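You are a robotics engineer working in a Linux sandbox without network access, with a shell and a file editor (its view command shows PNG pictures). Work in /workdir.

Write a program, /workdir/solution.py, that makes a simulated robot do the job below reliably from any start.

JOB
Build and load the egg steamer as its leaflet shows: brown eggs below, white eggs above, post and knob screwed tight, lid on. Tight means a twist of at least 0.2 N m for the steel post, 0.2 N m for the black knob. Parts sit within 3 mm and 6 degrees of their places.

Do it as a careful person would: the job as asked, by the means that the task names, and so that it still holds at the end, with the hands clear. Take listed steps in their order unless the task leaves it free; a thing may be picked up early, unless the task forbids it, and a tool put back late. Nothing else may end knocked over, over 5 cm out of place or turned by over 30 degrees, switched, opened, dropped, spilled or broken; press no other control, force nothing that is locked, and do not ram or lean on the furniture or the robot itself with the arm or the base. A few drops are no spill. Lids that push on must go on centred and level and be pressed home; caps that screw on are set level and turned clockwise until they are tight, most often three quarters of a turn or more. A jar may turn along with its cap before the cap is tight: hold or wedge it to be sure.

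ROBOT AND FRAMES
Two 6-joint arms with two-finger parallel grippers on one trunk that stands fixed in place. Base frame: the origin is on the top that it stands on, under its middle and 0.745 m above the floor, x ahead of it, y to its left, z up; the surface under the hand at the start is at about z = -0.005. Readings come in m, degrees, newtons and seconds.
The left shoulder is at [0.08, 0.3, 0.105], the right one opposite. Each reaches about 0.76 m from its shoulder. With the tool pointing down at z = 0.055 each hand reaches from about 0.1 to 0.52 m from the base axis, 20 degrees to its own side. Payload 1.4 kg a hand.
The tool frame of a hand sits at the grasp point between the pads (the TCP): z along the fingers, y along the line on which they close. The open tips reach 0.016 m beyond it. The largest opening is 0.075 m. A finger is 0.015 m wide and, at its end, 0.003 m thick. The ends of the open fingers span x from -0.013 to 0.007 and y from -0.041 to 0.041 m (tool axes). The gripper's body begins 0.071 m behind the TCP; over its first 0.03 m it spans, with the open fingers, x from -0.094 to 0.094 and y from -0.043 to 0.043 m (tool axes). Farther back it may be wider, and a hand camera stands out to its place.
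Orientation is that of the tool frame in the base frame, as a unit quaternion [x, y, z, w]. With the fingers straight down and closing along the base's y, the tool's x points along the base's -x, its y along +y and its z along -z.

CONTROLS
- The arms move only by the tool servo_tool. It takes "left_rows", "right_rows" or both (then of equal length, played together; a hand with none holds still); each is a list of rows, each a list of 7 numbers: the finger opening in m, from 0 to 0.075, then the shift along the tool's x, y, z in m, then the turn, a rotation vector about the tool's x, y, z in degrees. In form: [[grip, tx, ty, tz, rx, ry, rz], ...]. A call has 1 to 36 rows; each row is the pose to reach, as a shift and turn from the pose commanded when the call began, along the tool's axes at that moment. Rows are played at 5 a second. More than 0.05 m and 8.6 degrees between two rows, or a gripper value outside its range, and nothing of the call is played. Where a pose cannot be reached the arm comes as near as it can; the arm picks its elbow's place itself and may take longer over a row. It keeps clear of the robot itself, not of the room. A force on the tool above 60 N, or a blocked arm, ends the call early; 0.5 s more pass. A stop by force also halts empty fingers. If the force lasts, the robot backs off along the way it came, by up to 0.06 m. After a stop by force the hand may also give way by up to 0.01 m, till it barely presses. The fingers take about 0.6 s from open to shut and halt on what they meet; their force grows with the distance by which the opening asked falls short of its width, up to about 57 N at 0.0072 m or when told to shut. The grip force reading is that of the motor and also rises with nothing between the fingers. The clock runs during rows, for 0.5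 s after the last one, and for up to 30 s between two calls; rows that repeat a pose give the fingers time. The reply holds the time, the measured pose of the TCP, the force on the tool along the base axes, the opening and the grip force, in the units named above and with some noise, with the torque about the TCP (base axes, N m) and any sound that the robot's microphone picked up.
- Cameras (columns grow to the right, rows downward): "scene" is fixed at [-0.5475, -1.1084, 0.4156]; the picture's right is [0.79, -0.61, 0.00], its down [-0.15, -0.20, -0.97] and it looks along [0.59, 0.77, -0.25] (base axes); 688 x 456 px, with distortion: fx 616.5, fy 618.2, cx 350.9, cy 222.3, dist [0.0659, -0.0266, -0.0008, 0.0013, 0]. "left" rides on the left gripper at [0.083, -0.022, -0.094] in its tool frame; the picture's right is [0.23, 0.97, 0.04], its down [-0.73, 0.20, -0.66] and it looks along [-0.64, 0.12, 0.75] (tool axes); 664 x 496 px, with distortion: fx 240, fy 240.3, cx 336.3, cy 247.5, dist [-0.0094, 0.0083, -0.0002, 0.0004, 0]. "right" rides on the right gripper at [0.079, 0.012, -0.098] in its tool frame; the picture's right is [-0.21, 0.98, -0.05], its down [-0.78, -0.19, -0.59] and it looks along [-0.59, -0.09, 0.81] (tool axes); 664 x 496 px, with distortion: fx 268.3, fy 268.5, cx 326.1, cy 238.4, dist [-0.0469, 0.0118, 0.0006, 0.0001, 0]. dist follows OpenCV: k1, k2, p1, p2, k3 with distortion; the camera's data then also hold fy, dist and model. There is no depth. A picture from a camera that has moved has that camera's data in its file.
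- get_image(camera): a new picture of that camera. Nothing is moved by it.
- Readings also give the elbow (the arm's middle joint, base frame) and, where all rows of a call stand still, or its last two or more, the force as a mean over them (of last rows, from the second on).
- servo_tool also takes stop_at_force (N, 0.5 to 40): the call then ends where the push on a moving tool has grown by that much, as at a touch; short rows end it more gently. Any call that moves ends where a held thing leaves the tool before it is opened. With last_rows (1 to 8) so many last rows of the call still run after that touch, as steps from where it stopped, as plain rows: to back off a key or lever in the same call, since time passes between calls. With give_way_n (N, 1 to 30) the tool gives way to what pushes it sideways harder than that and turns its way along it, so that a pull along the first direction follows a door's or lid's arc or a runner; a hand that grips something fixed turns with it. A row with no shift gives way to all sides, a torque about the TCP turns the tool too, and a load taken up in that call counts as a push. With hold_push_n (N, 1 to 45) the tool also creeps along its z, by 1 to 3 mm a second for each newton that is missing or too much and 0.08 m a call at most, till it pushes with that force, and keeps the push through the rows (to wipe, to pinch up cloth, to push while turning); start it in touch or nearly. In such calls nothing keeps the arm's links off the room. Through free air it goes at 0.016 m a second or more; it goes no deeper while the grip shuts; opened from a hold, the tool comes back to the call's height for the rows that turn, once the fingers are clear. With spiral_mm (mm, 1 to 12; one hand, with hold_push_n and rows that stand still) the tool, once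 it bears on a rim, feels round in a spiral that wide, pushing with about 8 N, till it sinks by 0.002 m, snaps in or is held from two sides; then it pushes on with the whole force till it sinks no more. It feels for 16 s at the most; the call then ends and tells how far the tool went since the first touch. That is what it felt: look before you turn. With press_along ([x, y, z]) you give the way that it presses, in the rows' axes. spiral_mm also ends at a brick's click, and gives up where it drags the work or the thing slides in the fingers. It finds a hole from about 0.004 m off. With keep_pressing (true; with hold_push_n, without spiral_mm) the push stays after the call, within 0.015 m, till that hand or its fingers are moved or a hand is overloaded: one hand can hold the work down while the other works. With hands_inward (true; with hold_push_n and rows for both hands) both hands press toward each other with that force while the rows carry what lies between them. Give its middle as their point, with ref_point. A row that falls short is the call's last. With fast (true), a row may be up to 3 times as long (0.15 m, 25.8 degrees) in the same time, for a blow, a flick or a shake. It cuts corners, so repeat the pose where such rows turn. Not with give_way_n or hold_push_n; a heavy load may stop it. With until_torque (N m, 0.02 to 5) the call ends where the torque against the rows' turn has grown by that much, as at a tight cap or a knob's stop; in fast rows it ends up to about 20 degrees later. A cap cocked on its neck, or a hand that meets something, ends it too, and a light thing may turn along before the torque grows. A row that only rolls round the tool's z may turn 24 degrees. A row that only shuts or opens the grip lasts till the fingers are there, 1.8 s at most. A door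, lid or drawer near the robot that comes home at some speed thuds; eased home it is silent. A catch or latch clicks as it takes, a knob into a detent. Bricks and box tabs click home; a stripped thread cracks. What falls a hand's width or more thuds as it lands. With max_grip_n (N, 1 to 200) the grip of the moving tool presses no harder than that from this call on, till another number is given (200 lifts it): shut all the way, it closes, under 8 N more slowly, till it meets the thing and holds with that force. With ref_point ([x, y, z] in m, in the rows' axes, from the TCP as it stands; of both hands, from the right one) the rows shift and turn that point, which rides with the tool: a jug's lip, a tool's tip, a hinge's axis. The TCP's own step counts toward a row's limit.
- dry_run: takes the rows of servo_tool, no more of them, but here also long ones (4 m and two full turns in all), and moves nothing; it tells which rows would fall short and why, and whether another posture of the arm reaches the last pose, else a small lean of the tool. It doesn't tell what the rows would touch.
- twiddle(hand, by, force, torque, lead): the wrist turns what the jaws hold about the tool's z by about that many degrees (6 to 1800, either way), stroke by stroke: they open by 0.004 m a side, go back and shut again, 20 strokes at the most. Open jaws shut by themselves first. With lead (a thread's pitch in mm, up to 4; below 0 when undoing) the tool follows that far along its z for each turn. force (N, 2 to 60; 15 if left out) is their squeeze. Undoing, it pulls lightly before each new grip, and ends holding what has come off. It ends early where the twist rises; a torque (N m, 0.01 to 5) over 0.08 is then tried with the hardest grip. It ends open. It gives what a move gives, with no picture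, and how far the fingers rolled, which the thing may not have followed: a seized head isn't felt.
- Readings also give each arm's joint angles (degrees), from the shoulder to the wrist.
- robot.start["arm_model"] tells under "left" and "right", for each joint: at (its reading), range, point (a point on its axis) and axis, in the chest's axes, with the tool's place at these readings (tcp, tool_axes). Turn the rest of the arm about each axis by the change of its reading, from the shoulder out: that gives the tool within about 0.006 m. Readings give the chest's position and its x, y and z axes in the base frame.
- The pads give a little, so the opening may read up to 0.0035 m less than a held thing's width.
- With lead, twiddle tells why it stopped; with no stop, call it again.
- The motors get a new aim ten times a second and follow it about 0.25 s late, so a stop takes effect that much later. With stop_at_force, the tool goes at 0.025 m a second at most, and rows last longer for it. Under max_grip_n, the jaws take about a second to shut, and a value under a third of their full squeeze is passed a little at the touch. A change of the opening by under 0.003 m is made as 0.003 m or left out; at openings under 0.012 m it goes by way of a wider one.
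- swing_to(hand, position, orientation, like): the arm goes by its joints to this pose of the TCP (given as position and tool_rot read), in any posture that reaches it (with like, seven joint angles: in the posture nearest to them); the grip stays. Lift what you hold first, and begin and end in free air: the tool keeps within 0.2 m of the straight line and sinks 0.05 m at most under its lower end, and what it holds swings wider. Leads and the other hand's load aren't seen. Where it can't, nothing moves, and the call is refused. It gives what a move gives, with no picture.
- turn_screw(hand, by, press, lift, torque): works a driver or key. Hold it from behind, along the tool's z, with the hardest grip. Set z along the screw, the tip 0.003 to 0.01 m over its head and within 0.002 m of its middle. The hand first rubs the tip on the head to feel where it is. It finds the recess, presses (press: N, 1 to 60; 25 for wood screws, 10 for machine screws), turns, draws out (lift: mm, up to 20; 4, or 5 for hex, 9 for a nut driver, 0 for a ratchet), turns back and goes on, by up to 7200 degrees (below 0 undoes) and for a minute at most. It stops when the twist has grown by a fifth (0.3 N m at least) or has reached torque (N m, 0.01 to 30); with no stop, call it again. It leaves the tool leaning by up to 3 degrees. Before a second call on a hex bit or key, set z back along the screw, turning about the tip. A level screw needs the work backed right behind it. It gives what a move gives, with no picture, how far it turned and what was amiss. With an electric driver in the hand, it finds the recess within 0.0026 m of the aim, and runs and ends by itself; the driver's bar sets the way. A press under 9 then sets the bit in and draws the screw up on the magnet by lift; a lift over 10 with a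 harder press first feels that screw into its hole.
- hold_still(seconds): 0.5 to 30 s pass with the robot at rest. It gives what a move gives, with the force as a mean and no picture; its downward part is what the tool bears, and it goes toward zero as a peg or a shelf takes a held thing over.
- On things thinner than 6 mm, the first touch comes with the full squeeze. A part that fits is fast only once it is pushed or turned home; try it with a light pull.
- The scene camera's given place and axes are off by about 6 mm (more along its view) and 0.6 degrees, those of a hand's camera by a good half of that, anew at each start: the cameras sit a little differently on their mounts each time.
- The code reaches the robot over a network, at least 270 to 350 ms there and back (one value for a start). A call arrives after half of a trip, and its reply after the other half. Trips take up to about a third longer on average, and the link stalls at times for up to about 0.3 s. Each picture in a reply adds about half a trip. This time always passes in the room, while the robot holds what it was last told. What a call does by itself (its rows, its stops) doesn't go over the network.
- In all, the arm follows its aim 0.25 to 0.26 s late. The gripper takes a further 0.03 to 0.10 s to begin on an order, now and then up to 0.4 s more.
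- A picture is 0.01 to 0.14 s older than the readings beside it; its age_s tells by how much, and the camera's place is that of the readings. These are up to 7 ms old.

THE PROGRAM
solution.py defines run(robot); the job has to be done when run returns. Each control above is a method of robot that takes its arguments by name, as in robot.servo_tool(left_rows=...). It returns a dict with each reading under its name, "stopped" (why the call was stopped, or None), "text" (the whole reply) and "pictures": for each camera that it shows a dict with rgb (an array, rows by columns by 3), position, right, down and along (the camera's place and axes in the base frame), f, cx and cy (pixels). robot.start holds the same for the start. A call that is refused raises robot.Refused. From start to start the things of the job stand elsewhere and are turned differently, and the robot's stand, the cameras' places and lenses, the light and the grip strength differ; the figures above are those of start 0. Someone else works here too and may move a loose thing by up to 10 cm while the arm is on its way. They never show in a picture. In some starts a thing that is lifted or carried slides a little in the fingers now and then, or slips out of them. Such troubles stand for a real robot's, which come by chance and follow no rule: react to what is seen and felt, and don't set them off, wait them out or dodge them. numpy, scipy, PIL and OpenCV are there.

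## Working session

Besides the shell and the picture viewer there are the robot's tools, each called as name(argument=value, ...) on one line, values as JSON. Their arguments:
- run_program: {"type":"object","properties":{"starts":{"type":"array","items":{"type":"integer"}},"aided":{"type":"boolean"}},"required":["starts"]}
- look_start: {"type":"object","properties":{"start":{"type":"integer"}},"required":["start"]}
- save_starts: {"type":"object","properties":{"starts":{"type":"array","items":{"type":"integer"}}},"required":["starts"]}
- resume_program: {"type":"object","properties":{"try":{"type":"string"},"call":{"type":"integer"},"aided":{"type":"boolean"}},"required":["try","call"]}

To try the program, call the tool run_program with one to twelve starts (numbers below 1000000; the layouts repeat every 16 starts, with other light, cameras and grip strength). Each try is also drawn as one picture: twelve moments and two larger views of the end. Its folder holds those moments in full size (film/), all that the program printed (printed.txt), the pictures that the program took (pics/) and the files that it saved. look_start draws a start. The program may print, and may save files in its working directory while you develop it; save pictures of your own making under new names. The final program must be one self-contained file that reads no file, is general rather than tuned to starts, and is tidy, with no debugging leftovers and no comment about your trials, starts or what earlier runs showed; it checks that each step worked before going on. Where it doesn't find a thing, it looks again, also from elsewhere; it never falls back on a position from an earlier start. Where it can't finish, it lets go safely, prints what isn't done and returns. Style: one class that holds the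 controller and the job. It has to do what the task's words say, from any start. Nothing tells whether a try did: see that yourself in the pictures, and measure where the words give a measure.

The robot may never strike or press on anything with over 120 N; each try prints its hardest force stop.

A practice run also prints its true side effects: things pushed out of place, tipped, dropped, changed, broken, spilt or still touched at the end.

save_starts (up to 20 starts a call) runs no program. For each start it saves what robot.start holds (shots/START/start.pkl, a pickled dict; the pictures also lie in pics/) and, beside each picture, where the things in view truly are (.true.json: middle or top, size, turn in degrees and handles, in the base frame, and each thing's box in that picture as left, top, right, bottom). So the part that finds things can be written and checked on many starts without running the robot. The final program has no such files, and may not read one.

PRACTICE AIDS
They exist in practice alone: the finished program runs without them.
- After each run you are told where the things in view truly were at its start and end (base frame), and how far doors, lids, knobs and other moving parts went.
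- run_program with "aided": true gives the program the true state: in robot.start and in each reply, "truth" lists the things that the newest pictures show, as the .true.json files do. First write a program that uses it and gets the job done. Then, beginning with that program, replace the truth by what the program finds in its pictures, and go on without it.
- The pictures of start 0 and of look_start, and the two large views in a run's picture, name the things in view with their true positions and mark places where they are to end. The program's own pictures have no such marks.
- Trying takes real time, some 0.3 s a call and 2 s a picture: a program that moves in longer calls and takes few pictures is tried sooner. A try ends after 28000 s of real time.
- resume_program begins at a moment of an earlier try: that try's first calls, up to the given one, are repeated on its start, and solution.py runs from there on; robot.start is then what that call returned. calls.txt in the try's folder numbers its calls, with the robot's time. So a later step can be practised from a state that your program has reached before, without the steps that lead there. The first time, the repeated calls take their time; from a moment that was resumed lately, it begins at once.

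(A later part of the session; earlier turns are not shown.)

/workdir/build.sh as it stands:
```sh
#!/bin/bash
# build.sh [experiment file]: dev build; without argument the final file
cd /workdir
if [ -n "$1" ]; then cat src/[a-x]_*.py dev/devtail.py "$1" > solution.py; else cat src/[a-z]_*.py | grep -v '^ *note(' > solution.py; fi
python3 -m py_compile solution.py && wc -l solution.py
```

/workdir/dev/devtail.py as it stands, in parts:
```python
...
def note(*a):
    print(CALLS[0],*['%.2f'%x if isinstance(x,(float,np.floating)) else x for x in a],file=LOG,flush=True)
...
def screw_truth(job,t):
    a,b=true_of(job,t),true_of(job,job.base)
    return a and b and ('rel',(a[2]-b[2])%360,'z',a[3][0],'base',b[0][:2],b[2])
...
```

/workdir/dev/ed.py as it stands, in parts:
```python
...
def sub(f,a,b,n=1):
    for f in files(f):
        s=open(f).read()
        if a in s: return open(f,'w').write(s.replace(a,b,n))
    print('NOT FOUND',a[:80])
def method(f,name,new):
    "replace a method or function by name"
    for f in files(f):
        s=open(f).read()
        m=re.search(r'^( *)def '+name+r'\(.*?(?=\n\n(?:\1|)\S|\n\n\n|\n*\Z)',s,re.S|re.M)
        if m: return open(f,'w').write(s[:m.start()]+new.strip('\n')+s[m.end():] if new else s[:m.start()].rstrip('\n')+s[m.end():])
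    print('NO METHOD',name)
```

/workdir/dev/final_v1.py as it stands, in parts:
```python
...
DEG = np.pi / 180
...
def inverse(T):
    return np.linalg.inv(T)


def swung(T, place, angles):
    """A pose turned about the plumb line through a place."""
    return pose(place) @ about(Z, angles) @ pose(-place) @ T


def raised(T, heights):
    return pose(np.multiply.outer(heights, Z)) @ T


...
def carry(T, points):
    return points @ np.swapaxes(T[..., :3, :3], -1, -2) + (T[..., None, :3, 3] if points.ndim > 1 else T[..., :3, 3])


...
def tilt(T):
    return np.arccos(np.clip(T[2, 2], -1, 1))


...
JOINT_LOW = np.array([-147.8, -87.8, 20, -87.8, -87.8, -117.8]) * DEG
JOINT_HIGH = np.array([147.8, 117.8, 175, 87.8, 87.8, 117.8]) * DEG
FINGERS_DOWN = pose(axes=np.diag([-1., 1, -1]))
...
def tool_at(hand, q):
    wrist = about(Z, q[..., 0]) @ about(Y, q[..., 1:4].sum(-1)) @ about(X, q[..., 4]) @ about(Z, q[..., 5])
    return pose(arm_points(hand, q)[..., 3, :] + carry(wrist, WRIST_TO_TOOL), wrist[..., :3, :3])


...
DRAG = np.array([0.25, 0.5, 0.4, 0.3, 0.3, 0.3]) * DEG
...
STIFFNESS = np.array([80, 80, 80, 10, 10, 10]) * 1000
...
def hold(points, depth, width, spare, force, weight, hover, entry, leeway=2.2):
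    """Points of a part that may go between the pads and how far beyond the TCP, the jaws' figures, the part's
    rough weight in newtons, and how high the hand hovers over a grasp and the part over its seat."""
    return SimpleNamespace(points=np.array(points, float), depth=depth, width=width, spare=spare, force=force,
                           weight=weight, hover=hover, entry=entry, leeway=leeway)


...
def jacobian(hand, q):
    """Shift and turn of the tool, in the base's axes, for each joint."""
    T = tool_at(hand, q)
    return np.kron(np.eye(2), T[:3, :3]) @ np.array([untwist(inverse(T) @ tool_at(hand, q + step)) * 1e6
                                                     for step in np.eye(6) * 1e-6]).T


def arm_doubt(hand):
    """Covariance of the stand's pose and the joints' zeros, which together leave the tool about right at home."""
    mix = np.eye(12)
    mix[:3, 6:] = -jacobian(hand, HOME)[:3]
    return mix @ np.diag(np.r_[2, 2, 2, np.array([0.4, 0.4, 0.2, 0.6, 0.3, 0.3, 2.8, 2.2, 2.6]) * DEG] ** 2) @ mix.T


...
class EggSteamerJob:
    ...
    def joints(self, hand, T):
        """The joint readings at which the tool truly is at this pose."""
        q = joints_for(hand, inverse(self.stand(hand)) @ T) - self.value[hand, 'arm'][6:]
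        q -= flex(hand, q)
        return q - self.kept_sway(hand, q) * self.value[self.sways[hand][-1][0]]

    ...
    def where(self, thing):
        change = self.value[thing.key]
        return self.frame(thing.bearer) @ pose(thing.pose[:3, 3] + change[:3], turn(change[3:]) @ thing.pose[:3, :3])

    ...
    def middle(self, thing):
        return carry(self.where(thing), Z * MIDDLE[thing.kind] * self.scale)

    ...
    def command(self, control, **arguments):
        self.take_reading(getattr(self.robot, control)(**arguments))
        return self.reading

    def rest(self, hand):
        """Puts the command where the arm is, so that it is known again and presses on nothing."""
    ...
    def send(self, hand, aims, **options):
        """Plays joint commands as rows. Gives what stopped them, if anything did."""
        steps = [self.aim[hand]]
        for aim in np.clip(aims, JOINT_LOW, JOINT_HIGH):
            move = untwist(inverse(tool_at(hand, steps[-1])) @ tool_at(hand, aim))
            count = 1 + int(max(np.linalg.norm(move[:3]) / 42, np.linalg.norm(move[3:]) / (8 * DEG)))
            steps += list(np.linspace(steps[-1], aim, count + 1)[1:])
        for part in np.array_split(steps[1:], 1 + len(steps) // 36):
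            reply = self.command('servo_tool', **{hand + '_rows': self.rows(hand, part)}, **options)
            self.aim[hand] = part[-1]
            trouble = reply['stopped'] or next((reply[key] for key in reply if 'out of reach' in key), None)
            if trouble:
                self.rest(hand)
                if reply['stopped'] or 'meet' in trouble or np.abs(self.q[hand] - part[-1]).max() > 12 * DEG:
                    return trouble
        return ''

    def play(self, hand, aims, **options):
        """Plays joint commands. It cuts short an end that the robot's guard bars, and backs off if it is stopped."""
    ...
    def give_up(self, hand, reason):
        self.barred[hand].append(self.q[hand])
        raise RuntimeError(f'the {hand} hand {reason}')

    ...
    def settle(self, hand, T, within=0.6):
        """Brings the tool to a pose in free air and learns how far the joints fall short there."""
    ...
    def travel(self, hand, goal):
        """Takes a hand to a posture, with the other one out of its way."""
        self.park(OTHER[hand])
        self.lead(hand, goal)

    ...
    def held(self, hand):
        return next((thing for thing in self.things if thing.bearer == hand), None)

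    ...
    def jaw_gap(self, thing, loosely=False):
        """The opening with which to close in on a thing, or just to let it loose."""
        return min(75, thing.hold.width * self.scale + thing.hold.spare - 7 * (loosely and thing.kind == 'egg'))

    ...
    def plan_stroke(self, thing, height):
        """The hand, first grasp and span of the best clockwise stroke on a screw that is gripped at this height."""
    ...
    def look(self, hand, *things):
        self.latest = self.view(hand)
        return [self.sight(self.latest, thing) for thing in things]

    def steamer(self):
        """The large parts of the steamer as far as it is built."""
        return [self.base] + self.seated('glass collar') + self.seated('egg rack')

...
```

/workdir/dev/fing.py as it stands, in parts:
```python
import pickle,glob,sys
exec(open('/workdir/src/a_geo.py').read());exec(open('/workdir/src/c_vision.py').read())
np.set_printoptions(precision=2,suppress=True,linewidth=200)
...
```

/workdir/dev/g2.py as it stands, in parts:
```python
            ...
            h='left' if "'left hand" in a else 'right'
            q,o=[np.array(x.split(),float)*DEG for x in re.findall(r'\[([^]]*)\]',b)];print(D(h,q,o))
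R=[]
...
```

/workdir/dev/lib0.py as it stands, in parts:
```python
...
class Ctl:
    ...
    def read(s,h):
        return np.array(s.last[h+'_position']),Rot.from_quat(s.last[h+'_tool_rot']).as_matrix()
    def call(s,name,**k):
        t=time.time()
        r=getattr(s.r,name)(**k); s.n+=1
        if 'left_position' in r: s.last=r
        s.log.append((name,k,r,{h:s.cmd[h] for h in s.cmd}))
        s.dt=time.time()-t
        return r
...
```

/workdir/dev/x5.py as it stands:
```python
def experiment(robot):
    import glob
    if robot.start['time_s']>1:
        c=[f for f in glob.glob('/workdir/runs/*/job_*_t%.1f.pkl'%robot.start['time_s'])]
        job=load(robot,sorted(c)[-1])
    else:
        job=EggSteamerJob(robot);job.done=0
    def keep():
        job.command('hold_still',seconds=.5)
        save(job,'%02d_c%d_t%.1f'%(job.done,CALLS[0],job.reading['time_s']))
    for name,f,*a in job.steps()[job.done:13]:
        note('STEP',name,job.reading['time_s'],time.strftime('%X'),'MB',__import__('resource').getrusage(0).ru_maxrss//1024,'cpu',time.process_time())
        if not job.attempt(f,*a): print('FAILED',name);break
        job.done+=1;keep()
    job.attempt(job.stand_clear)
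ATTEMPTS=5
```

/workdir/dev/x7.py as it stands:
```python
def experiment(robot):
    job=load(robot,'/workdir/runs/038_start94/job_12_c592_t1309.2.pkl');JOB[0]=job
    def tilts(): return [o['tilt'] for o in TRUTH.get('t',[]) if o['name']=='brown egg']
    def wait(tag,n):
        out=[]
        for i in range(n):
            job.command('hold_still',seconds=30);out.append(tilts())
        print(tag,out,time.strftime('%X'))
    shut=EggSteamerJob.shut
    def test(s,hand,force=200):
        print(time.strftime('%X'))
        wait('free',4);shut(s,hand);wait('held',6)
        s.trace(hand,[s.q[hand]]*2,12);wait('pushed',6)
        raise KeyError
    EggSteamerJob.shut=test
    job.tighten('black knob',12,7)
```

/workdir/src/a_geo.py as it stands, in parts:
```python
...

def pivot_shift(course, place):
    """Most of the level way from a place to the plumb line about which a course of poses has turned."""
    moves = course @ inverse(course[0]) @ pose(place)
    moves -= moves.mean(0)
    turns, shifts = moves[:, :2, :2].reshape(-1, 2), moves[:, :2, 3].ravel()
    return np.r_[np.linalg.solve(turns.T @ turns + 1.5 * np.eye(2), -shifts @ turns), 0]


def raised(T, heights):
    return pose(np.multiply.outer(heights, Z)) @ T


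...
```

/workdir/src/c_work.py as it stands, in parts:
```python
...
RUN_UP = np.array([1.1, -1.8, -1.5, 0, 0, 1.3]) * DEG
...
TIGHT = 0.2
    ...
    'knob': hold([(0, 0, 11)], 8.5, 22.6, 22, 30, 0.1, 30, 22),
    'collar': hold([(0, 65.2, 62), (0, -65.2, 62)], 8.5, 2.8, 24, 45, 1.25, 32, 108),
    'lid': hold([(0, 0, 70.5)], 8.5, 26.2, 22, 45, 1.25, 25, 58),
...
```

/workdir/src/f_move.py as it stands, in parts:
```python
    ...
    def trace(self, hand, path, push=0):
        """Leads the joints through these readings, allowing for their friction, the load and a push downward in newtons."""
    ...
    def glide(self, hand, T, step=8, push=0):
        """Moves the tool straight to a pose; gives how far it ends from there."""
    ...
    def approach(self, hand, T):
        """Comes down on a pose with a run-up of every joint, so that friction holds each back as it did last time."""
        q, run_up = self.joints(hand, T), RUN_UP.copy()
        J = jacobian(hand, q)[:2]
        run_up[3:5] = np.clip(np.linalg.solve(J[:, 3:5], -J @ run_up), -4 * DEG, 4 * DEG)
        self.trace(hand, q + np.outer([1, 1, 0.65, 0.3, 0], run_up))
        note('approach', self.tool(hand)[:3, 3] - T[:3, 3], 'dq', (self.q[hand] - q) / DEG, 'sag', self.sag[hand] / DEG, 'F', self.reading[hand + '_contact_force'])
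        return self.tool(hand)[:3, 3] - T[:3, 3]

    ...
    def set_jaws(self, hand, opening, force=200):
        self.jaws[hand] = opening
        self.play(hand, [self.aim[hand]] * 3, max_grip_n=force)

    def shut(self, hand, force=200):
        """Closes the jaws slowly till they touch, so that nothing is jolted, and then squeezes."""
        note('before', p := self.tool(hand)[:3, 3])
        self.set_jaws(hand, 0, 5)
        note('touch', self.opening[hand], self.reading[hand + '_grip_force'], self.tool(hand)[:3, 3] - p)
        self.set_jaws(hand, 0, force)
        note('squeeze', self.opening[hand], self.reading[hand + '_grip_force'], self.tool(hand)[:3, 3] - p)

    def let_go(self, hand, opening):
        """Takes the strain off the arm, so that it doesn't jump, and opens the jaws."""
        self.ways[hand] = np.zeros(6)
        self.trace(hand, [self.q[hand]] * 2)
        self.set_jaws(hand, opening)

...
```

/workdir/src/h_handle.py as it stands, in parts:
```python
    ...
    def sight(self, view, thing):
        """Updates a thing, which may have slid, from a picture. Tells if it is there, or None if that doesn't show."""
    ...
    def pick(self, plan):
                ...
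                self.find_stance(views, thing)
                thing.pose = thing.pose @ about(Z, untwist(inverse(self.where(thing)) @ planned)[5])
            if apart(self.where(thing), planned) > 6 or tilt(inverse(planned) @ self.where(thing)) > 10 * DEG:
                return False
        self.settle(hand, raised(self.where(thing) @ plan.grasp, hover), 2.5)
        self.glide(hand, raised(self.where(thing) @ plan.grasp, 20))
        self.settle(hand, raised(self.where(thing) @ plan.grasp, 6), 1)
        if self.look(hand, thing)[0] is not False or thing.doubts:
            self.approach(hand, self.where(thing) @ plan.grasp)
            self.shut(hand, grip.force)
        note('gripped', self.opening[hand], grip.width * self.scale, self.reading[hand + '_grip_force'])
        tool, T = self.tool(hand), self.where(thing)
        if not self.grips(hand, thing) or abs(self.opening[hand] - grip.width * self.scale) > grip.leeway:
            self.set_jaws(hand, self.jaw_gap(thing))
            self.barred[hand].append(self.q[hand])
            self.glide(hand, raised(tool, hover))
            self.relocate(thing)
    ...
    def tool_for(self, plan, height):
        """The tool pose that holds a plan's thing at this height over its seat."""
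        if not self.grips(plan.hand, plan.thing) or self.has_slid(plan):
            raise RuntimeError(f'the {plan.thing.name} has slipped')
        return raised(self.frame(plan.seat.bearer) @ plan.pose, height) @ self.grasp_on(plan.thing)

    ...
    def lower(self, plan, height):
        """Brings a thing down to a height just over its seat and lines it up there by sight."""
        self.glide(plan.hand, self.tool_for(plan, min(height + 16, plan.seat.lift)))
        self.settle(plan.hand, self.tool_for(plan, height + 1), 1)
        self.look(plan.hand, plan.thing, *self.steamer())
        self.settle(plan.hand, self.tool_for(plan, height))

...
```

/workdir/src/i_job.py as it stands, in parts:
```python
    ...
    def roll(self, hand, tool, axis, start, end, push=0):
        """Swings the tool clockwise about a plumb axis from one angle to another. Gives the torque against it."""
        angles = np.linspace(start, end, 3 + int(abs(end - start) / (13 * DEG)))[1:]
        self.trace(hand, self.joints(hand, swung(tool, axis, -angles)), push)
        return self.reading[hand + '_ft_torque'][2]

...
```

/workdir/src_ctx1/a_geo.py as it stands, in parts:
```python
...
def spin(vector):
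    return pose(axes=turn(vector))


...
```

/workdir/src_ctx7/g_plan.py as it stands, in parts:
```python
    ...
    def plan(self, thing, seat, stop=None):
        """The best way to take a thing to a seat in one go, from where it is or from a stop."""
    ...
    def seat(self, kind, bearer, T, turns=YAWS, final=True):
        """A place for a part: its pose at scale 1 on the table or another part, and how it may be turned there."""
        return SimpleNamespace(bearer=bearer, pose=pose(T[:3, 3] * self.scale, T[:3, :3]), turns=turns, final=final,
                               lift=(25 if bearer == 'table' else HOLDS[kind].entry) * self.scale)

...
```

resume_program(try="038_start94", call=592, aided=true)

```text
start 94: the program ran to its end; ended at 1832 s after 30 calls; force stops 0; side effects: steamer knob is still touched; picture: runs/039_start94/film.png
truly, at the start (base frame, m): steamer base middle [0.259, 0.195, 0.031], turned 175.0 degrees; egg rack middle [0.299, -0.008, 0.008], turned 2.0 degrees; glass collar middle [0.494, 0.124, 0.041], turned -22.0 degrees; egg rack middle [0.659, 0.42, 0.008], turned -38.0 degrees; glass lid middle [0.457, -0.11, 0.042], turned 63.0 degrees; brown egg middle [0.505, 0.562, 0.029], turned 174.0 degrees; brown egg middle [0.239, 0.493, 0.029], turned 178.0 degrees; brown egg middle [0.342, 0.364, 0.036], turned -104.0 degrees; white egg middle [0.558, 0.284, 0.029], turned 9.0 degrees; white egg middle [0.239, 0.41, 0.029], turned -6.0 degrees; white egg middle [0.49, 0.339, 0.029], turned 15.0 degrees; steel post middle [0.169, -0.011, 0.01], turned 170.0 degrees; black knob middle [0.132, -0.186, 0.013], turned -38.0 degrees; purple topping pot middle [0.298, -0.303, 0.024], turned 26.0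 degrees; bamboo turntable middle [0.411, -0.457, 0.016], turned -117.0 degrees; yellow topping pot middle [0.195, -0.217, 0.024], turned 47.0 degrees
truly, at the end (base frame, m): steamer base middle [0.263, 0.196, 0.031], turned 122.0 degrees; egg rack middle [0.264, 0.196, 0.043], turned -58.0 degrees; glass collar middle [0.263, 0.196, 0.075], turned -16.0 degrees; egg rack middle [0.264, 0.195, 0.117], turned -57.0 degrees; glass lid middle [0.457, -0.11, 0.042], turned 63.0 degrees; brown egg middle [0.231, 0.176, 0.057], turned 174.0 degrees; brown egg middle [0.262, 0.236, 0.057], turned -174.0 degrees; brown egg middle [0.3, 0.177, 0.057], turned -148.0 degrees; white egg middle [0.558, 0.284, 0.029], turned 9.0 degrees; white egg middle [0.239, 0.41, 0.029], turned -6.0 degrees; steel post middle [0.263, 0.196, 0.094], turned -41.0 degrees; black knob middle [0.263, 0.196, 0.145], turned 67.0 degrees; green topping pot middle [0.138, -0.493, 0.024], turned 111.0 degrees; blue topping pot middle [0.23, -0.462, 0.024], turned 80.0 degrees; red topping pot middle [0.17, -0.342, 0.024], turned 68.0 degrees; carousel base middle [0.197, -0.576, 0.035], turned -102.0 degrees
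06:24:42
free [[3, 0, 1], [3, 0, 1], [3, 0, 1], [3, 0, 1]] 06:25:45
held [[3, 0, 1], [3, 0, 2], [4, 0, 2], [4, 0, 2], [6, 0, 2], [7, 1, 2]] 06:31:22
pushed [[8, 1, 2], [8, 1, 2], [9, 1, 2], [9, 2, 2], [9, 2, 2], [9, 2, 2]] 06:36:34
KeyError
```

```bash
cd /workdir; python3 - <<'E'
s=open('dev/x7.py').read()
s=s.replace("wait('free',4);shut(s,hand);wait('held',6)\n        s.trace(hand,[s.q[hand]]*2,12);wait('pushed',6)","s.set_jaws(hand,0,5);wait('light',7)")
open('dev/x7.py','w').write(s)
import glob,re
for f in sorted(glob.glob('runs/0[23][289]_*/notes.txt')):
    out=[];tot=0;prev=0;sn=False;z=None
    for l in open(f):
        p=l.split()
        if len(p)<3: continue
        if p[1]=='SEAT' and p[3] in('post','knob'): z=re.findall(r'\[([^]]*)\]',l)[0].split()[2];tot=0;sn=False
        if p[1]=='STROKE': st=p[3][:-3]+'/'+p[4][:-3]
        if p[1]=='SHUT': prev=0
        if p[1]=='ROLL' and not sn:
            tot+=float(p[2])-prev;prev=float(p[2]);sn=float(p[3])>.13
        if p[1]=='TIGHT': out.append(f'{p[3]} z{z} {st} {tot:.0f}')
    print(f[5:-10],*out)
E
./build.sh dev/x7.py
```

```text
028_start47 knob z5.3 96/16 2004
029_start63 post z6.01 168/8 1386 knob z5.53 96/16 2004
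029_start64 post z6.86 168/0 1617 knob z5.83 168/0 2147
029_start65 post z1.58 168/0 1470 knob z7.15 168/0 2499
029_start66 post z3.8 168/0 1386 knob z6.99 144/8 2655
029_start71 post z2.7 168/8 1302 knob z4.8 120/16 1983
029_start76 post z5.23 96/8 1726 knob z5.83 120/8 2364
032_start72 post z2.66 168/0 1218 knob z6.02 168/0 2336
032_start73 post z3.22 168/0 1344 knob z6.07 120/8 2145
032_start75 post z5.8 168/0 1197 knob z6.12 168/0 2042
032_start84 post z2.46 168/0 1260 knob z5.81 96/16 2292
032_start92 post z6.66 72/8 1716 knob z5.59 48/8 2394
032_start94 post z3.14 168/0 1302 knob z5.93 168/0 2016
038_start101 post z3.69 168/0 1218 knob z6.66 168/0 2625
038_start103 post z2.79 168/8 1302 knob z4.54 120/16 1977
038_start104 post z2.05 168/0 1197 knob z5.96 168/0 2352
038_start111 post z5.59 168/8 1386 knob z5.34 96/16 1983
038_start75 post z3.39 168/0 1197 knob z5.57 168/0 2058
038_start94 post z3.67 168/0 1307 knob z6.04 168/0 2016
039_start94
2185 solution.py
```

resume_program(try="038_start94", call=592, aided=true)

```text
start 94: the program ran to its end; ended at 1550 s after 18 calls; force stops 0; side effects: steamer knob is still touched; picture: runs/040_start94/film.png
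truly, at the start (base frame, m): steamer base middle [0.259, 0.195, 0.031], turned 175.0 degrees; egg rack middle [0.299, -0.008, 0.008], turned 2.0 degrees; glass collar middle [0.494, 0.124, 0.041], turned -22.0 degrees; egg rack middle [0.659, 0.42, 0.008], turned -38.0 degrees; glass lid middle [0.457, -0.11, 0.042], turned 63.0 degrees; brown egg middle [0.505, 0.562, 0.029], turned 174.0 degrees; brown egg middle [0.239, 0.493, 0.029], turned 178.0 degrees; brown egg middle [0.342, 0.364, 0.036], turned -104.0 degrees; white egg middle [0.558, 0.284, 0.029], turned 9.0 degrees; white egg middle [0.239, 0.41, 0.029], turned -6.0 degrees; white egg middle [0.49, 0.339, 0.029], turned 15.0 degrees; steel post middle [0.169, -0.011, 0.01], turned 170.0 degrees; black knob middle [0.132, -0.186, 0.013], turned -38.0 degrees; purple topping pot middle [0.298, -0.303, 0.024], turned 26.0 degrees; bamboo turntable middle [0.411, -0.457, 0.016], turned -117.0 degrees; yellow topping pot middle [0.195, -0.217, 0.024], turned 47.0 degrees
truly, at the end (base frame, m): steamer base middle [0.263, 0.196, 0.031], turned 122.0 degrees; egg rack middle [0.264, 0.196, 0.043], turned -58.0 degrees; glass collar middle [0.263, 0.196, 0.075], turned -16.0 degrees; egg rack middle [0.264, 0.195, 0.117], turned -56.0 degrees; glass lid middle [0.457, -0.11, 0.042], turned 63.0 degrees; brown egg middle [0.231, 0.176, 0.057], turned 174.0 degrees; brown egg middle [0.262, 0.236, 0.057], turned -175.0 degrees; brown egg middle [0.3, 0.177, 0.057], turned -148.0 degrees; white egg middle [0.558, 0.284, 0.029], turned 9.0 degrees; white egg middle [0.239, 0.41, 0.029], turned -6.0 degrees; steel post middle [0.263, 0.196, 0.094], turned -41.0 degrees; black knob middle [0.263, 0.196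, 0.145], turned 71.0 degrees; green topping pot middle [0.138, -0.493, 0.024], turned 111.0 degrees; blue topping pot middle [0.23, -0.462, 0.024], turned 80.0 degrees; red topping pot middle [0.17, -0.342, 0.024], turned 68.0 degrees; carousel base middle [0.197, -0.576, 0.035], turned -102.0 degrees
06:38:50
light [[3, 0, 1], [3, 0, 2], [4, 0, 2], [4, 0, 2], [6, 0, 2], [7, 1, 2], [8, 1, 2]] 06:44:25
KeyError
```

```bash
cd /workdir; grep -n "torques.append" src_ctx6/i_job.py dev/final_v1.py | cut -c1-200; PYTHONPATH=dev python3 - <<'E'
from ed import *
method('f','trace','''    def aims(self, hand, path, push=0):
        """Joint commands that lead through these readings, allowing for friction, the load and a push down in newtons."""
        aims, last, load = [], self.q[hand], self.held(hand)
        weight = load.hold.weight * self.scale ** 3 if load else 0
        centre = carry(inverse(self.tool(hand)), self.middle(load)) if load else np.zeros(3)
        for q in path:
            moving, J = np.abs(q - last) > 0.5 * DEG, jacobian(hand, q)
            self.ways[hand], last = np.where(moving, np.sign(q - last), self.ways[hand]), np.where(moving, q, last)
            torques = (weight - push) * J[2] + weight * np.cross(tool_at(hand, q)[:3, :3] @ centre, Z) @ J[3:]
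            aims.append(q + self.sag[hand] + self.ways[hand] * DRAG + torques / STIFFNESS)
        return aims

    def trace(self, hand, path, push=0):
        self.play(hand, self.aims(hand, path, push))
        if np.abs(self.q[hand] - path[-1]).max() > 9 * DEG:
            self.rest(hand)
            self.give_up(hand, 'did not get where it was sent')
''')
method('i','screw','''    def spin(self, hand, tool, axis, span):
        """Takes a screw lightly, turns it briskly and lets go, all in one call. Gives how far it ran free."""
        path = self.joints(hand, swung(tool, axis, -np.linspace(0, span, 2 + int(span / (14 * DEG)))))
        aims = np.clip([self.aim[hand], *self.aims(hand, path[1:], 8), *self.aims(hand, path[-2:])[-1:] * 2], JOINT_LOW, JOINT_HIGH)
        rows = self.rows(hand, aims)
        rows[:-1] = [[0, *row[1:]] for row in rows[:-1]]
        self.aim[hand] = aims[-1]
        reply = self.command('servo_tool', **{hand + '_rows': rows}, fast=True, max_grip_n=20, until_torque=0.07)
        if not cut_short(reply):
            return span
        self.rest(hand)
        self.set_jaws(hand, self.jaws[hand])
        return span * np.abs(path - self.q[hand]).max(1).argmin() / len(path)

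    def screw(self, thing, height, snug):
        """Turns a screw stroke by stroke till it is tight or takes no more torque. Gives the torque reached."""
        hand, grasp, span = self.plan_stroke(thing, height * self.scale)
        if hand is None:
            raise RuntimeError(f'neither hand can turn the {thing.name}')
        note('STROKE', hand, span / DEG, tilt(grasp @ FINGERS_DOWN) / DEG)
        self.jaws[hand] = self.jaw_gap(thing)
        self.travel(hand, self.joints(hand, raised(self.where(thing) @ grasp, 22)))
        self.look(hand, *self.steamer())
        tool, axis, marks = self.where(thing) @ grasp, carry(self.where(thing), height * Z), np.linspace(0, span / 2, 6)
        self.settle(hand, raised(tool, 6), 1.5)
        idle = np.mean([self.roll(hand, raised(tool, 4), axis, *ends) for ends in zip(marks, marks[1:])])
        note('IDLE', idle)
        angle, torques = marks[-1], []
        for _ in range(int(14 * 360 * DEG / span)):
            self.roll(hand, raised(tool, 4), axis, angle, 0)
            self.settle(hand, tool, 1)
            t = time.time()
            angle = self.spin(hand, tool, axis, span)
            note('SPIN', angle / DEG, time.time() - t, self.tool(hand)[:3, 3] - tool[:3, 3], screw_truth(self, thing))
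            if _ > 14:
                raise KeyError
''')
sub('f',"""            trouble = reply['stopped'] or next((reply[key] for key in reply if 'out of reach' in key), None)
""","""            trouble = cut_short(reply)
""")
sub('d','''def arm_doubt(hand):''','''def cut_short(reply):
    """Why a call ended before its last row, if it did."""
    return reply['stopped'] or next((reply[key] for key in reply if 'out of reach' in key), None)


def arm_doubt(hand):''')
E
cp src_ctx7/i_job.py /tmp/i_old.py; ./build.sh dev/x5.py
```

```text
src_ctx6/i_job.py:75:                torques.append(self.roll(hand, tool, axis, start, angle, min(11 + 2.5 * len(torques), 28) if snug else 6) - idle)
dev/final_v1.py:1912:                torques.append(self.roll(hand, tool, axis, start, angle, min(11 + 3 * len(torques), 36) if snug else 6) - idle)
2192 solution.py
```

resume_program(try="038_start94", call=592, aided=true)

```text
start 94: the program ran to its end; ended at 1566 s after 69 calls; force stops 0; side effects: the hand isn't clear of steamer knob; picture: runs/041_start94/film.png
truly, at the start (base frame, m): steamer base middle [0.259, 0.195, 0.031], turned 175.0 degrees; egg rack middle [0.299, -0.008, 0.008], turned 2.0 degrees; glass collar middle [0.494, 0.124, 0.041], turned -22.0 degrees; egg rack middle [0.659, 0.42, 0.008], turned -38.0 degrees; glass lid middle [0.457, -0.11, 0.042], turned 63.0 degrees; brown egg middle [0.505, 0.562, 0.029], turned 174.0 degrees; brown egg middle [0.239, 0.493, 0.029], turned 178.0 degrees; brown egg middle [0.342, 0.364, 0.036], turned -104.0 degrees; white egg middle [0.558, 0.284, 0.029], turned 9.0 degrees; white egg middle [0.239, 0.41, 0.029], turned -6.0 degrees; white egg middle [0.49, 0.339, 0.029], turned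 15.0 degrees; steel post middle [0.169, -0.011, 0.01], turned 170.0 degrees; black knob middle [0.132, -0.186, 0.013], turned -38.0 degrees; purple topping pot middle [0.298, -0.303, 0.024], turned 26.0 degrees; bamboo turntable middle [0.411, -0.457, 0.016], turned -117.0 degrees; yellow topping pot middle [0.195, -0.217, 0.024], turned 47.0 degrees
truly, at the end (base frame, m): steamer base middle [0.264, 0.195, 0.031], turned 122.0 degrees; egg rack middle [0.265, 0.195, 0.043], turned -57.0 degrees; glass collar middle [0.264, 0.195, 0.075], turned -16.0 degrees; egg rack middle [0.264, 0.194, 0.117], turned -60.0 degrees; glass lid middle [0.457, -0.11, 0.042], turned 63.0 degrees; brown egg middle [0.232, 0.174, 0.057], turned 173.0 degrees; brown egg middle [0.263, 0.235, 0.057], turned -174.0 degrees; brown egg middle [0.301, 0.177, 0.057], turned -148.0 degrees; white egg middle [0.558, 0.284, 0.029], turned 9.0 degrees; white egg middle [0.239, 0.41, 0.029], turned -6.0 degrees; steel post middle [0.264, 0.195, 0.094], turned -44.0 degrees; black knob middle [0.264, 0.195, 0.139], turned -132.0 degrees; green topping pot middle [0.138, -0.493, 0.024], turned 111.0 degrees; blue topping pot middle [0.23, -0.462, 0.024], turned 80.0 degrees; red topping pot middle [0.17, -0.342, 0.024], turned 68.0 degrees; carousel base middle [0.197, -0.576, 0.035], turned -102.0 degrees
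KeyError
```

```bash
cd /workdir; grep -E "SPIN|EXTRA" runs/041_start94/notes.txt | sed "s/'//g;s/, /,/g" | tr -s ' ' | cut -c1-200; grep EGGS runs/041_start94/notes.txt | awk '{k=$3 $4 $5; if(k!=l) print $1,k; l=k}' | tr '\n' ' '; sed -n 603,612p runs/041_start94/calls.txt | cut -c1-40
```

```text
604 SPIN 168.00 12.43 [-0.85 -0.24 -0.34] (rel,142.0,z,130.0,base,[263.0,196.0],122.0)
607 SPIN 168.00 14.14 [-1.17 -0.52 0.63] (rel,334.0,z,130.0,base,[263.0,196.0],122.0)
611 SPIN 168.00 11.68 [-0.34 -1.44 0.86] (rel,167.0,z,129.0,base,[263.0,196.0],122.0)
614 SPIN 168.00 13.64 [-1.17 0.56 0.15] (rel,0.0,z,129.0,base,[264.0,196.0],122.0)
617 SPIN 168.00 11.98 [-0.37 0.94 -1.22] (rel,192.0,z,128.0,base,[263.0,196.0],122.0)
620 SPIN 168.00 11.99 [-0.19 -0.43 -0.08] (rel,24.0,z,128.0,base,[263.0,196.0],122.0)
623 SPIN 168.00 11.64 [-0.36 -0.74 0.15] (rel,216.0,z,128.0,base,[263.0,196.0],122.0)
626 SPIN 168.00 11.10 [ 0.54 0.04 -1.31] (rel,49.0,z,127.0,base,[264.0,196.0],122.0)
629 SPIN 168.00 13.16 [ 0.35 -0.65 -0.01] (rel,241.0,z,127.0,base,[264.0,196.0],122.0)
632 SPIN 168.00 11.62 [ 0.9 -0.35 0.66] (rel,74.0,z,126.0,base,[264.0,196.0],122.0)
635 SPIN 168.00 13.80 [-0.2 -0.52 0.62] (rel,267.0,z,126.0,base,[264.0,196.0],122.0)
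638 EXTRA servo_tool {stopped: stopped in row 14 (left hand): the torque grew by the amount asked; the commanded pose is now the measured one,stopped in row 14 (left hand): the torque grew by the amou
640 SPIN 144.00 13.91 [-0.78 1.01 -1.66] (rel,113.0,z,125.0,base,[263.0,196.0],122.0)
644 EXTRA servo_tool {stopped: stopped in row 3 (left hand): the torque grew by the amount asked; the commanded pose is now the measured one,stopped in row 3 (left hand): the torque grew by the amount
646 SPIN 0.00 7.91 [ 0.3 -1.32 -2.19] (rel,109.0,z,125.0,base,[264.0,195.0],123.0)
649 EXTRA servo_tool {stopped: stopped in row 2 (left hand): the torque grew by the amount asked; the commanded pose is now the measured one,stopped in row 2 (left hand): the torque grew by the amount
651 SPIN 0.00 6.59 [ 1.4 -0.79 -0.67] (rel,107.0,z,125.0,base,[264.0,194.0],123.0)
654 EXTRA servo_tool {stopped: stopped in row 2 (left hand): the torque grew by the amount asked; the commanded pose is now the measured one,stopped in row 2 (left hand): the torque grew by the amount
656 SPIN 0.00 6.62 [ 1.17 -0.4 -1.5 ] (rel,106.0,z,125.0,base,[264.0,195.0],123.0)
659 EXTRA servo_tool {stopped: stopped in row 2 (left hand): the torque grew by the amount asked; the commanded pose is now the measured one,stopped in row 2 (left hand): the torque grew by the amount
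661 SPIN 0.00 6.50 [ 0.93 -0.23 -0.75] (rel,106.0,z,125.0,base,[264.0,195.0],122.0)
595 [3,0,1] 623 [3,0,2] 645 [4,0,2] 603 1332.6 s servo_tool
604 1341.4 s servo_tool
605 1347.9 s servo_tool
606 1349.7 s servo_tool
607 1358.2 s servo_tool
608 1364.6 s servo_tool
609 1366.5 s servo_tool
610 1368.3 s servo_tool
611 1376.4 s servo_tool
612 1382.8 s servo_tool
```

```bash
cd /workdir && awk '$1>=636 && $1<=656 {printf "%s %s %.1f | ", $1,$4,$2-l} {l=$2}' runs/041_start94/calls.txt; grep -n "def spin" -A14 src/i_job.py | head -5; grep -n "'collar': dict" -A4 src/b_shapes.py; for s in 75 94 101 103 104 111; do echo "== $s"; awk '/STEP the collar/{f=1} /STEP the upper/{f=0} f' runs/038_start$s/notes.txt | awk '/gripped/{g=1} g' | grep -E "approach|glide|est glass collar|PECKS" | sed 's/dq \[[^]]*\]//;s/sag \[[^]]*\]//;s/glass collar//;s/ F .*//;s/, /,/g;s/approach/A/;s/glide/G/' | tr -s ' ' | cut -d' ' -f2- | tr '\n' '|' | cut -c1-760; done
```

```text
636 servo_tool 6.5 | 637 servo_tool 1.8 | 638 servo_tool 6.5 | 639 swing_to 1.1 | 640 servo_tool 1.6 | 641 servo_tool 6.3 | 642 servo_tool 1.9 | 643 servo_tool 1.8 | 644 servo_tool 3.1 | 645 swing_to 1.0 | 646 servo_tool 2.0 | 647 servo_tool 1.3 | 648 servo_tool 1.8 | 649 servo_tool 3.0 | 650 swing_to 1.0 | 651 servo_tool 1.6 | 652 servo_tool 1.3 | 653 servo_tool 1.9 | 654 servo_tool 2.9 | 655 swing_to 1.1 | 656 servo_tool 1.6 | 51:    def spin(self, hand, tool, axis, span):
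52-        """Takes a screw lightly, turns it briskly and lets go, all in one call. Gives how far it ran free."""
53-        path = self.joints(hand, swung(tool, axis, -np.linspace(0, span, 2 + int(span / (14 * DEG)))))
54-        aims = np.clip([self.aim[hand], *self.aims(hand, path[1:], 8), *self.aims(hand, path[-2:])[-1:] * 2], JOINT_LOW, JOINT_HIGH)
55-        rows = self.rows(hand, aims)
21:    'collar': dict(rings=[(66.2, 74.9, 48), (64.2, 75.3, 48), (70.8, -0.7, 40), (70.8, 9.6, 40), (63.9, 9.4, 40)],
22-                   flanks=[(66.9, 12, 66.9, 70, 6)],
23-                   solids=[(67.5, 71, 0, 9.6), (63.8, 71, 7, 9.6), (63.8, 66.6, 72.4, 75.2)],
24-                   glass=[(63.8, 66.6, 8, 75.2)], hollow=[(0, 66, 0, 66)]),
25-    'lid': dict(rings=[(70.7, -0.8, 44), (70.75, 9.6, 44), (63.9, 9.5, 44), (13.1, 64.3, 20), (13.2, 75.8, 20)],
== 75
G [ -2.9 3.01 -10.26] |est [444.68 -2.82 60.78] z0 18.7 tilt 1.8 true ([445.0,-3.0,58.0],2,102.0,[12.0,103.0])|est [315.93 221.25 186.87] z0 144.8 tilt 1.2 true ([316.0,221.0,185.0],1,134.0,[140.0,229.0])|G [-3.5 2.82 -1.71] |A [-2.77 0.12 -1.15] |A [-0.36 1.21 -0.58] |A [-0.62 0.21 -0.54] |est [317.27 223.1 81.87] z0 39.8 tilt 0.4 true ([318.0,223.0,79.0],0,135.0,[37.0,122.0])|A [-0.37 -0.2 -0.83] |A [-0.29 0.22 0.15] |PECKS 1|G [ 2.99 -1.76 1.12] |est [317.91 222.25 72.04] z0 30.0 tilt 0.1 true ([318.0,222.0,70.0],0,135.0,[28.0,112.0])|
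== 94
G [ -5.03 0.74 -12.31] |est [485.13 126.2 63.93] z0 22.3 tilt 2.4 true ([485.0,126.0,62.0],2,-20.0,[17.0,108.0])|est [259.11 193.52 189.01] z0 147.3 tilt 1.1 true ([260.0,194.0,188.0],1,-17.0,[145.0,232.0])|G [-2.41 2.43 -4.76] |A [-1.5 -0.04 -3.98] |A [-2.92 0.56 -1.28] |A [-1.16 1.76 -1.93] |A [-0.15 -0.04 -0.63] |est [263.4 195.56 86.77] z0 45.1 tilt 0.1 true ([264.0,197.0,85.0],0,-17.0,[43.0,128.0])|A [-0.08 -0.71 -0.16] |A [-0.44 0.51 -1.01] |A [ 0.18 -0.22 1.01] |A [-0.54 -0.07 0.99] |PECKS 1|G [ 5.19 -0.95 3.13] |est [263.54 195.07 76.27] z0 34.6 tilt 0.2 true ([264.0,196.0,75.0],0,-16.0,[34.0,117.0])|
== 101
G [ -6.53 -0.84 -10.16] |est [ 497.08 -294.94 57.54] z0 18.6 tilt 1.7 true ([497.0,-295.0,57.0],2,71.0,[14.0,100.0])|est [ 276.98 -115.58 172.9 ] z0 133.9 tilt 1.9 true ([278.0,-117.0,173.0],3,120.0,[129.0,216.0])|G [-2.3 -4.19 -6.07] |A [-0.28 -1.57 -2.57] |A [-0.42 -2.63 -1.81] |A [-1.36 -1.19 -2.43] |A [-0.99 -0.67 -0.84] |A [-0.1 -0.57 0.52] |est [ 278.26 -109.86 80.08] z0 41.1 tilt 0.0 true ([278.0,-111.0,79.0],1,120.0,[39.0,120.0])|A [-0.74 0.44 -0.33] |A [-0.28 -0.68 -0.35] |A [ 0.03 -0.02 -0.17] |A [0.03 0.16 1.57] |PECKS 1|G [3.14 4.49 3.06] |est [ 279.32 -110.53 69.69] z0 30.7 tilt 0.2 true ([279.0,-112.0,69.0],0,120.0,[30.0,107.0])|
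== 103
G [ -3.83 3.44 -13.26] |est [471.91 -38.72 52.39] z0 15.5 tilt 1.4 true ([472.0,-38.0,51.0],2,-74.0,[11.0,91.0])|est [303.29 32.16 162.58] z0 125.7 tilt 2.1 true ([304.0,32.0,161.0],3,-93.0,[120.0,202.0])|G [-2.88 3.38 -6.9 ] |A [ 0.5 0.92 -4.29] |A [-2.85 2.07 -2. ] |A [-0.53 2.09 -2.07] |A [ 0.26 -0.18 -0.88] |est [305.65 25.87 76.11] z0 39.2 tilt 0.5 true ([306.0,26.0,74.0],1,-93.0,[36.0,113.0])|A [ 0.8 -0.39 0.96] |A [ 0.01 1. -0.93] |A [-1.59 0.39 -0.54] |A [-0.31 -0.3 0.26] |A [-0.54 -0.08 1.19] |PECKS 1|G [ 4.68 -2.72 3.01] |est [305.51 25.48 65.94] z0 29.1 tilt 0.8 true ([305.0,25.0,65.0],0,-93.0,[29.0,102.0])|
== 104
G [-0.05 1.68 -2.46] |G [-5.12 -1.83 -8.86] |est [ 405.85 -135.43 58.57] z0 20.4 tilt 1.9 true ([404.0,-133.0,58.0],2,98.0,[17.0,99.0])|est [ 230.04 -105.89 171.36] z0 133.2 tilt 1.6 true ([230.0,-104.0,171.0],2,117.0,[130.0,212.0])|G [-4.27 -1.63 -2.83] |A [-2.15 -0.42 -2.15] |A [-0.55 -2.33 -2.2 ] |A [-1.06 0.11 -0.59] |A [ 0.38 -0.35 -1.41] |est [ 235.53 -105.87 77.28] z0 39.1 tilt 0.3 true ([234.0,-103.0,77.0],1,118.0,[39.0,116.0])|A [-0.56 -0.61 0.74] |A [-0.2 0.36 0.51] |A [ 0.28 -0.54 1.12] |PECKS 1|G [2.15 2.26 1.22] |est [ 234.6 -105.99 67.82] z0 29.7 tilt 0.0 true ([233.0,-104.0,69.0],0,118.0,[31.0,107.0])|
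== 111
G [-3.73 -2.47 -6.45] |est [ 428.5 -163.36 59.87] z0 20.1 tilt 0.9 true ([429.0,-164.0,58.0],1,-174.0,[17.0,100.0])|est [298.22 16.41 174.27] z0 134.5 tilt 0.7 true ([299.0,15.0,173.0],1,-134.0,[131.0,214.0])|G [-4.91 -1.55 -4.8 ] |A [-2.3 -2.68 -2.65] |A [ 0.39 -0.64 -1.79] |est [300.86 18.23 76.45] z0 36.7 tilt 0.4 true ([301.0,17.0,74.0],1,-134.0,[34.0,115.0])|A [-1.62 -0.34 0.17] |A [ 0.64 -0.38 -0.51] |A [-0.63 0.66 0.96] |A [-0.52 1.04 -0.71] |A [0.51 0.33 1.48] |A [ 0.56 -0.38 1.25] |PECKS 1|G [0.73 1.31 0.08] |est [301.91 17.42 67.28] z0 27.5 tilt 0.2 true ([303.0,16.0,65.0],0,-135.0,[25.0,104.0])|
```

```bash
cd /workdir && PYTHONPATH=dev python3 - <<'E'
from ed import *
s=open('src/a_geo.py').read();i=s.index('def pivot_shift');j=s.index('def raised');open('src/a_geo.py','w').write(s[:i]+s[j:])
method('i','spin','''    def spin(self, hand, tool, axis, span):
        """Takes a screw lightly, turns it briskly and lets go, so that the loaded steamer is handled as briefly as can be.

        Gives how far it ran free."""
        path = self.joints(hand, swung(tool, axis, -np.linspace(0, span, 2 + int(span / (20 * DEG)))))
        aims = np.clip(self.aims(hand, path, 11) + self.aims(hand, path[-2:])[1:], JOINT_LOW, JOINT_HIGH)
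        *rows, last = self.rows(hand, aims)
        rows, self.aim[hand] = [[0, *row[1:]] for row in rows] + [last], aims[-1]
        if not cut_short(self.command('servo_tool', **{hand + '_rows': rows}, fast=True, max_grip_n=20, until_torque=0.07)):
            return span
        self.rest(hand)
        self.set_jaws(hand, self.jaws[hand])
        return span * np.abs(path - self.q[hand]).max(1).argmin() / len(path)
''')
method('i','screw','''    def screw(self, thing, height, snug):
        """Turns a screw stroke by stroke till it is tight or takes no more torque. Gives the torque reached."""
        hand, grasp, span = self.plan_stroke(thing, height * self.scale)
        if hand is None:
            raise RuntimeError(f'neither hand can turn the {thing.name}')
        note('STROKE', hand, span / DEG, tilt(grasp @ FINGERS_DOWN) / DEG)
        self.jaws[hand] = self.jaw_gap(thing)
        self.travel(hand, self.joints(hand, raised(self.where(thing) @ grasp, 22)))
        self.look(hand, *self.steamer())
        tool, axis, marks = self.where(thing) @ grasp, self.where(thing)[:3, 3], np.linspace(0, span / 2, 6)
        self.settle(hand, raised(tool, 6), 1.5)
        idle = np.mean([self.roll(hand, raised(tool, 4), axis, *ends) for ends in zip(marks, marks[1:])])
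        note('IDLE', idle)
        angle, torques = marks[-1], []
        for turns in np.arange(0, 14, span / (360 * DEG)):
            self.roll(hand, raised(tool, 4), axis, angle, 0)
            self.settle(hand, tool, 1)
            if thing.kind == 'knob' and turns < 8 and not snug:
                note('at', t := time.time())
                angle = self.spin(hand, tool, axis, span)
                note('SPIN', angle / DEG, time.time() - t, self.tool(hand)[:3, 3] - tool[:3, 3], screw_truth(self, thing))
                snug = angle < span
                continue
            self.shut(hand)
            if self.opening[hand] < 12:
                raise RuntimeError(f'the {thing.name} is not between the fingers')
            note('SHUT', self.opening[hand], self.reading[hand + '_grip_force'], self.tool(hand)[:3, 3] - tool[:3, 3])
            angle, done = 0, False
            while angle < span - DEG and not done:
                start, angle = angle, min(span, angle + (5 if snug else 21) * DEG)
                push = min(18 + 4 * len(torques), 36) if snug else 12
                torques.append(self.roll(hand, tool, axis, start, angle, push) - idle)
                note('ROLL', angle / DEG, torques[-1], self.reading[hand + '_contact_force'], screw_truth(self, thing))
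                snug = max(torques[-3:]) > 0.1
                torques = torques if snug else []
                done = sum(np.greater(torques, 1.5 * TIGHT)) > 1 or len(torques) > 13
            self.let_go(hand, self.jaw_gap(thing))
            if done:
                self.glide(hand, raised(self.tool(hand), 22))
                return sorted(torques)[-2]
        raise RuntimeError(f'the {thing.name} turns without getting tight')
''')
sub('f',"""        q, run_up = self.joints(hand, T), RUN_UP.copy()
        J = jacobian(hand, q)[:2]
        run_up[3:5] = np.clip(np.linalg.solve(J[:, 3:5], -J @ run_up), -4 * DEG, 4 * DEG)
""","""        q, run_up, load = self.joints(hand, T), RUN_UP.copy(), self.held(hand)
        J, lever = jacobian(hand, q), (self.where(load) - self.tool(hand))[:3, 3] if load else np.zeros(3)
        drift = (J[:3] + np.cross(J[3:], lever, axis=0))[:2]
        run_up[3:5] = np.clip(np.linalg.solve(drift[:, 3:5], -drift @ run_up), -4 * DEG, 4 * DEG)
""")
sub('h',"""        self.glide(plan.hand, self.tool_for(plan, min(height + 16, plan.seat.lift)))
""","""        self.glide(plan.hand, self.tool_for(plan, min(height + 16 + 12 * heavy, plan.seat.lift)))
        if heavy:
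            self.settle(plan.hand, self.tool_for(plan, height + 22), 1.5)
            self.glide(plan.hand, self.tool_for(plan, height + 12))
""")
sub('h','''lines it up there by sight."""
''','''lines it up there by sight."""
        heavy = plan.thing.hold.weight > 1
''')
sub('c_w',"2.8, 24, 45, 1.25,","2.8, 24, 45, 1.5,")
E
./build.sh dev/x5.py; for s in 75 94 101 103 104 111; do awk '/STEP the lid/{f=1} f' runs/038_start$s/notes.txt | awk '/gripped/{g=1} g' | grep -E "approach|glide|PECKS" | sed 's/dq \[[^]]*\]//;s/sag \[[^]]*\]//;s/ F .*//;s/, /,/g;s/approach/A/;s/glide/G/' | tr -s ' ' | cut -d' ' -f2- | tr '\n' '|' | cut -c1-130;  awk '/STEP the lid/{f=1} f' runs/038_start$s/notes.txt | grep EGGS | sed 's/, /,/g' | awk '{k=$4; if(k!=l && length(k)>6) printf "%s %s ", $1,k; if(length(k)>6) l=k} END{print ""}'; done
```

```text
2208 solution.py
G [ 2.03 -0.68 -3.83] |G [-0.09 2.45 2.95] |A [0.15 1.35 1.11] |A [ 3.26 -1.07 2.33] |A [-1.2 0.69 -0.32] |A [-0.61 -1.34 -0.02] |
890 [1,2,2] 
G [ -6.43 6.8 -21.65] |G [ -4.85 1.26 -11.24] |A [-6.27 1.1 -2.79] |A [-0.34 0.19 -9.17] |A [-0.21 1.04 -5.25] |A [-0.04 1.04 -0.8
1085 [3,2,3] 1104 [3,2,4] 1105 [3,2,3] 
G [ -4.61 -1.45 -10.72] |G [-2.22 -1.84 -4.35] |A [-1.17 -1.64 -2.36] |A [-1.4 -0.37 -2.89] |A [ 0.83 0.28 -0.14] |A [-0.76 -0.99 
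816 [2,3,1] 
G [-2.21 -0.24 -7.4 ] |G [-2. -1.78 -4.68] |A [-2.27 -0.9 -1.81] |A [-1.45 -1.46 -1.91] |A [-0.28 0.37 2.46] |A [ 0.62 -0.97 -0.69
1077 [4,3,2] 1097 [5,3,2] 1106 [6,3,2] 
G [-3.42 -0.88 -4.1 ] |G [-0.82 -1.92 -2.01] |A [-0.64 -1.84 -1.95] |A [ 0.5 -0.42 -0.53] |A [2. 1.59 1.74] |A [-0.45 -1.08 -0.31]
1017 [4,3,1] 
G [-0.65 -0.1 -5.6 ] |G [-1. -1.91 -2.13] |A [-0.98 0.3 0.69] |A [ 0.72 -0.47 -0.12] |A [-0.83 -0.17 -1.04] |A [ 0.35 -1.46 0.66] 
1021 [2,2,2] 
```

resume_program(try="038_start94", call=592, aided=true)

```text
start 94: the program ran to its end; ended at 1730 s after 183 calls; force stops 0; side effects: none; picture: runs/042_start94/film.png
truly, at the start (base frame, m): steamer base middle [0.259, 0.195, 0.031], turned 175.0 degrees; egg rack middle [0.299, -0.008, 0.008], turned 2.0 degrees; glass collar middle [0.494, 0.124, 0.041], turned -22.0 degrees; egg rack middle [0.659, 0.42, 0.008], turned -38.0 degrees; glass lid middle [0.457, -0.11, 0.042], turned 63.0 degrees; brown egg middle [0.505, 0.562, 0.029], turned 174.0 degrees; brown egg middle [0.239, 0.493, 0.029], turned 178.0 degrees; brown egg middle [0.342, 0.364, 0.036], turned -104.0 degrees; white egg middle [0.558, 0.284, 0.029], turned 9.0 degrees; white egg middle [0.239, 0.41, 0.029], turned -6.0 degrees; white egg middle [0.49, 0.339, 0.029], turned 15.0 degrees; steel post middle [0.169, -0.011, 0.01], turned 170.0 degrees; black knob middle [0.132, -0.186, 0.013], turned -38.0 degrees; purple topping pot middle [0.298, -0.303, 0.024], turned 26.0 degrees; bamboo turntable middle [0.411, -0.457, 0.016], turned -117.0 degrees; yellow topping pot middle [0.195, -0.217, 0.024], turned 47.0 degrees
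truly, at the end (base frame, m): steamer base middle [0.266, 0.196, 0.031], turned 108.0 degrees; egg rack middle [0.267, 0.196, 0.043], turned -71.0 degrees; glass collar middle [0.266, 0.195, 0.075], turned -30.0 degrees; egg rack middle [0.266, 0.197, 0.117], turned -92.0 degrees; glass lid middle [0.457, -0.11, 0.042], turned 63.0 degrees; brown egg middle [0.23, 0.184, 0.057], turned 159.0 degrees; brown egg middle [0.275, 0.235, 0.057], turned 172.0 degrees; brown egg middle [0.297, 0.169, 0.057], turned -162.0 degrees; white egg middle [0.558, 0.284, 0.029], turned 9.0 degrees; white egg middle [0.239, 0.41, 0.029], turned -6.0 degrees; white egg middle [0.49, 0.339, 0.029], turned 15.0 degrees; steel post middle [0.266, 0.196, 0.094], turned -66.0 degrees; black knob middle [0.266, 0.196, 0.139], turned -165.0 degrees; green topping pot middle [0.138, -0.493, 0.024], turned 111.0 degrees; blue topping pot middle [0.23, -0.462, 0.024], turned 80.0 degrees; red topping pot middle [0.17, -0.342, 0.024], turned 68.0 degrees
```

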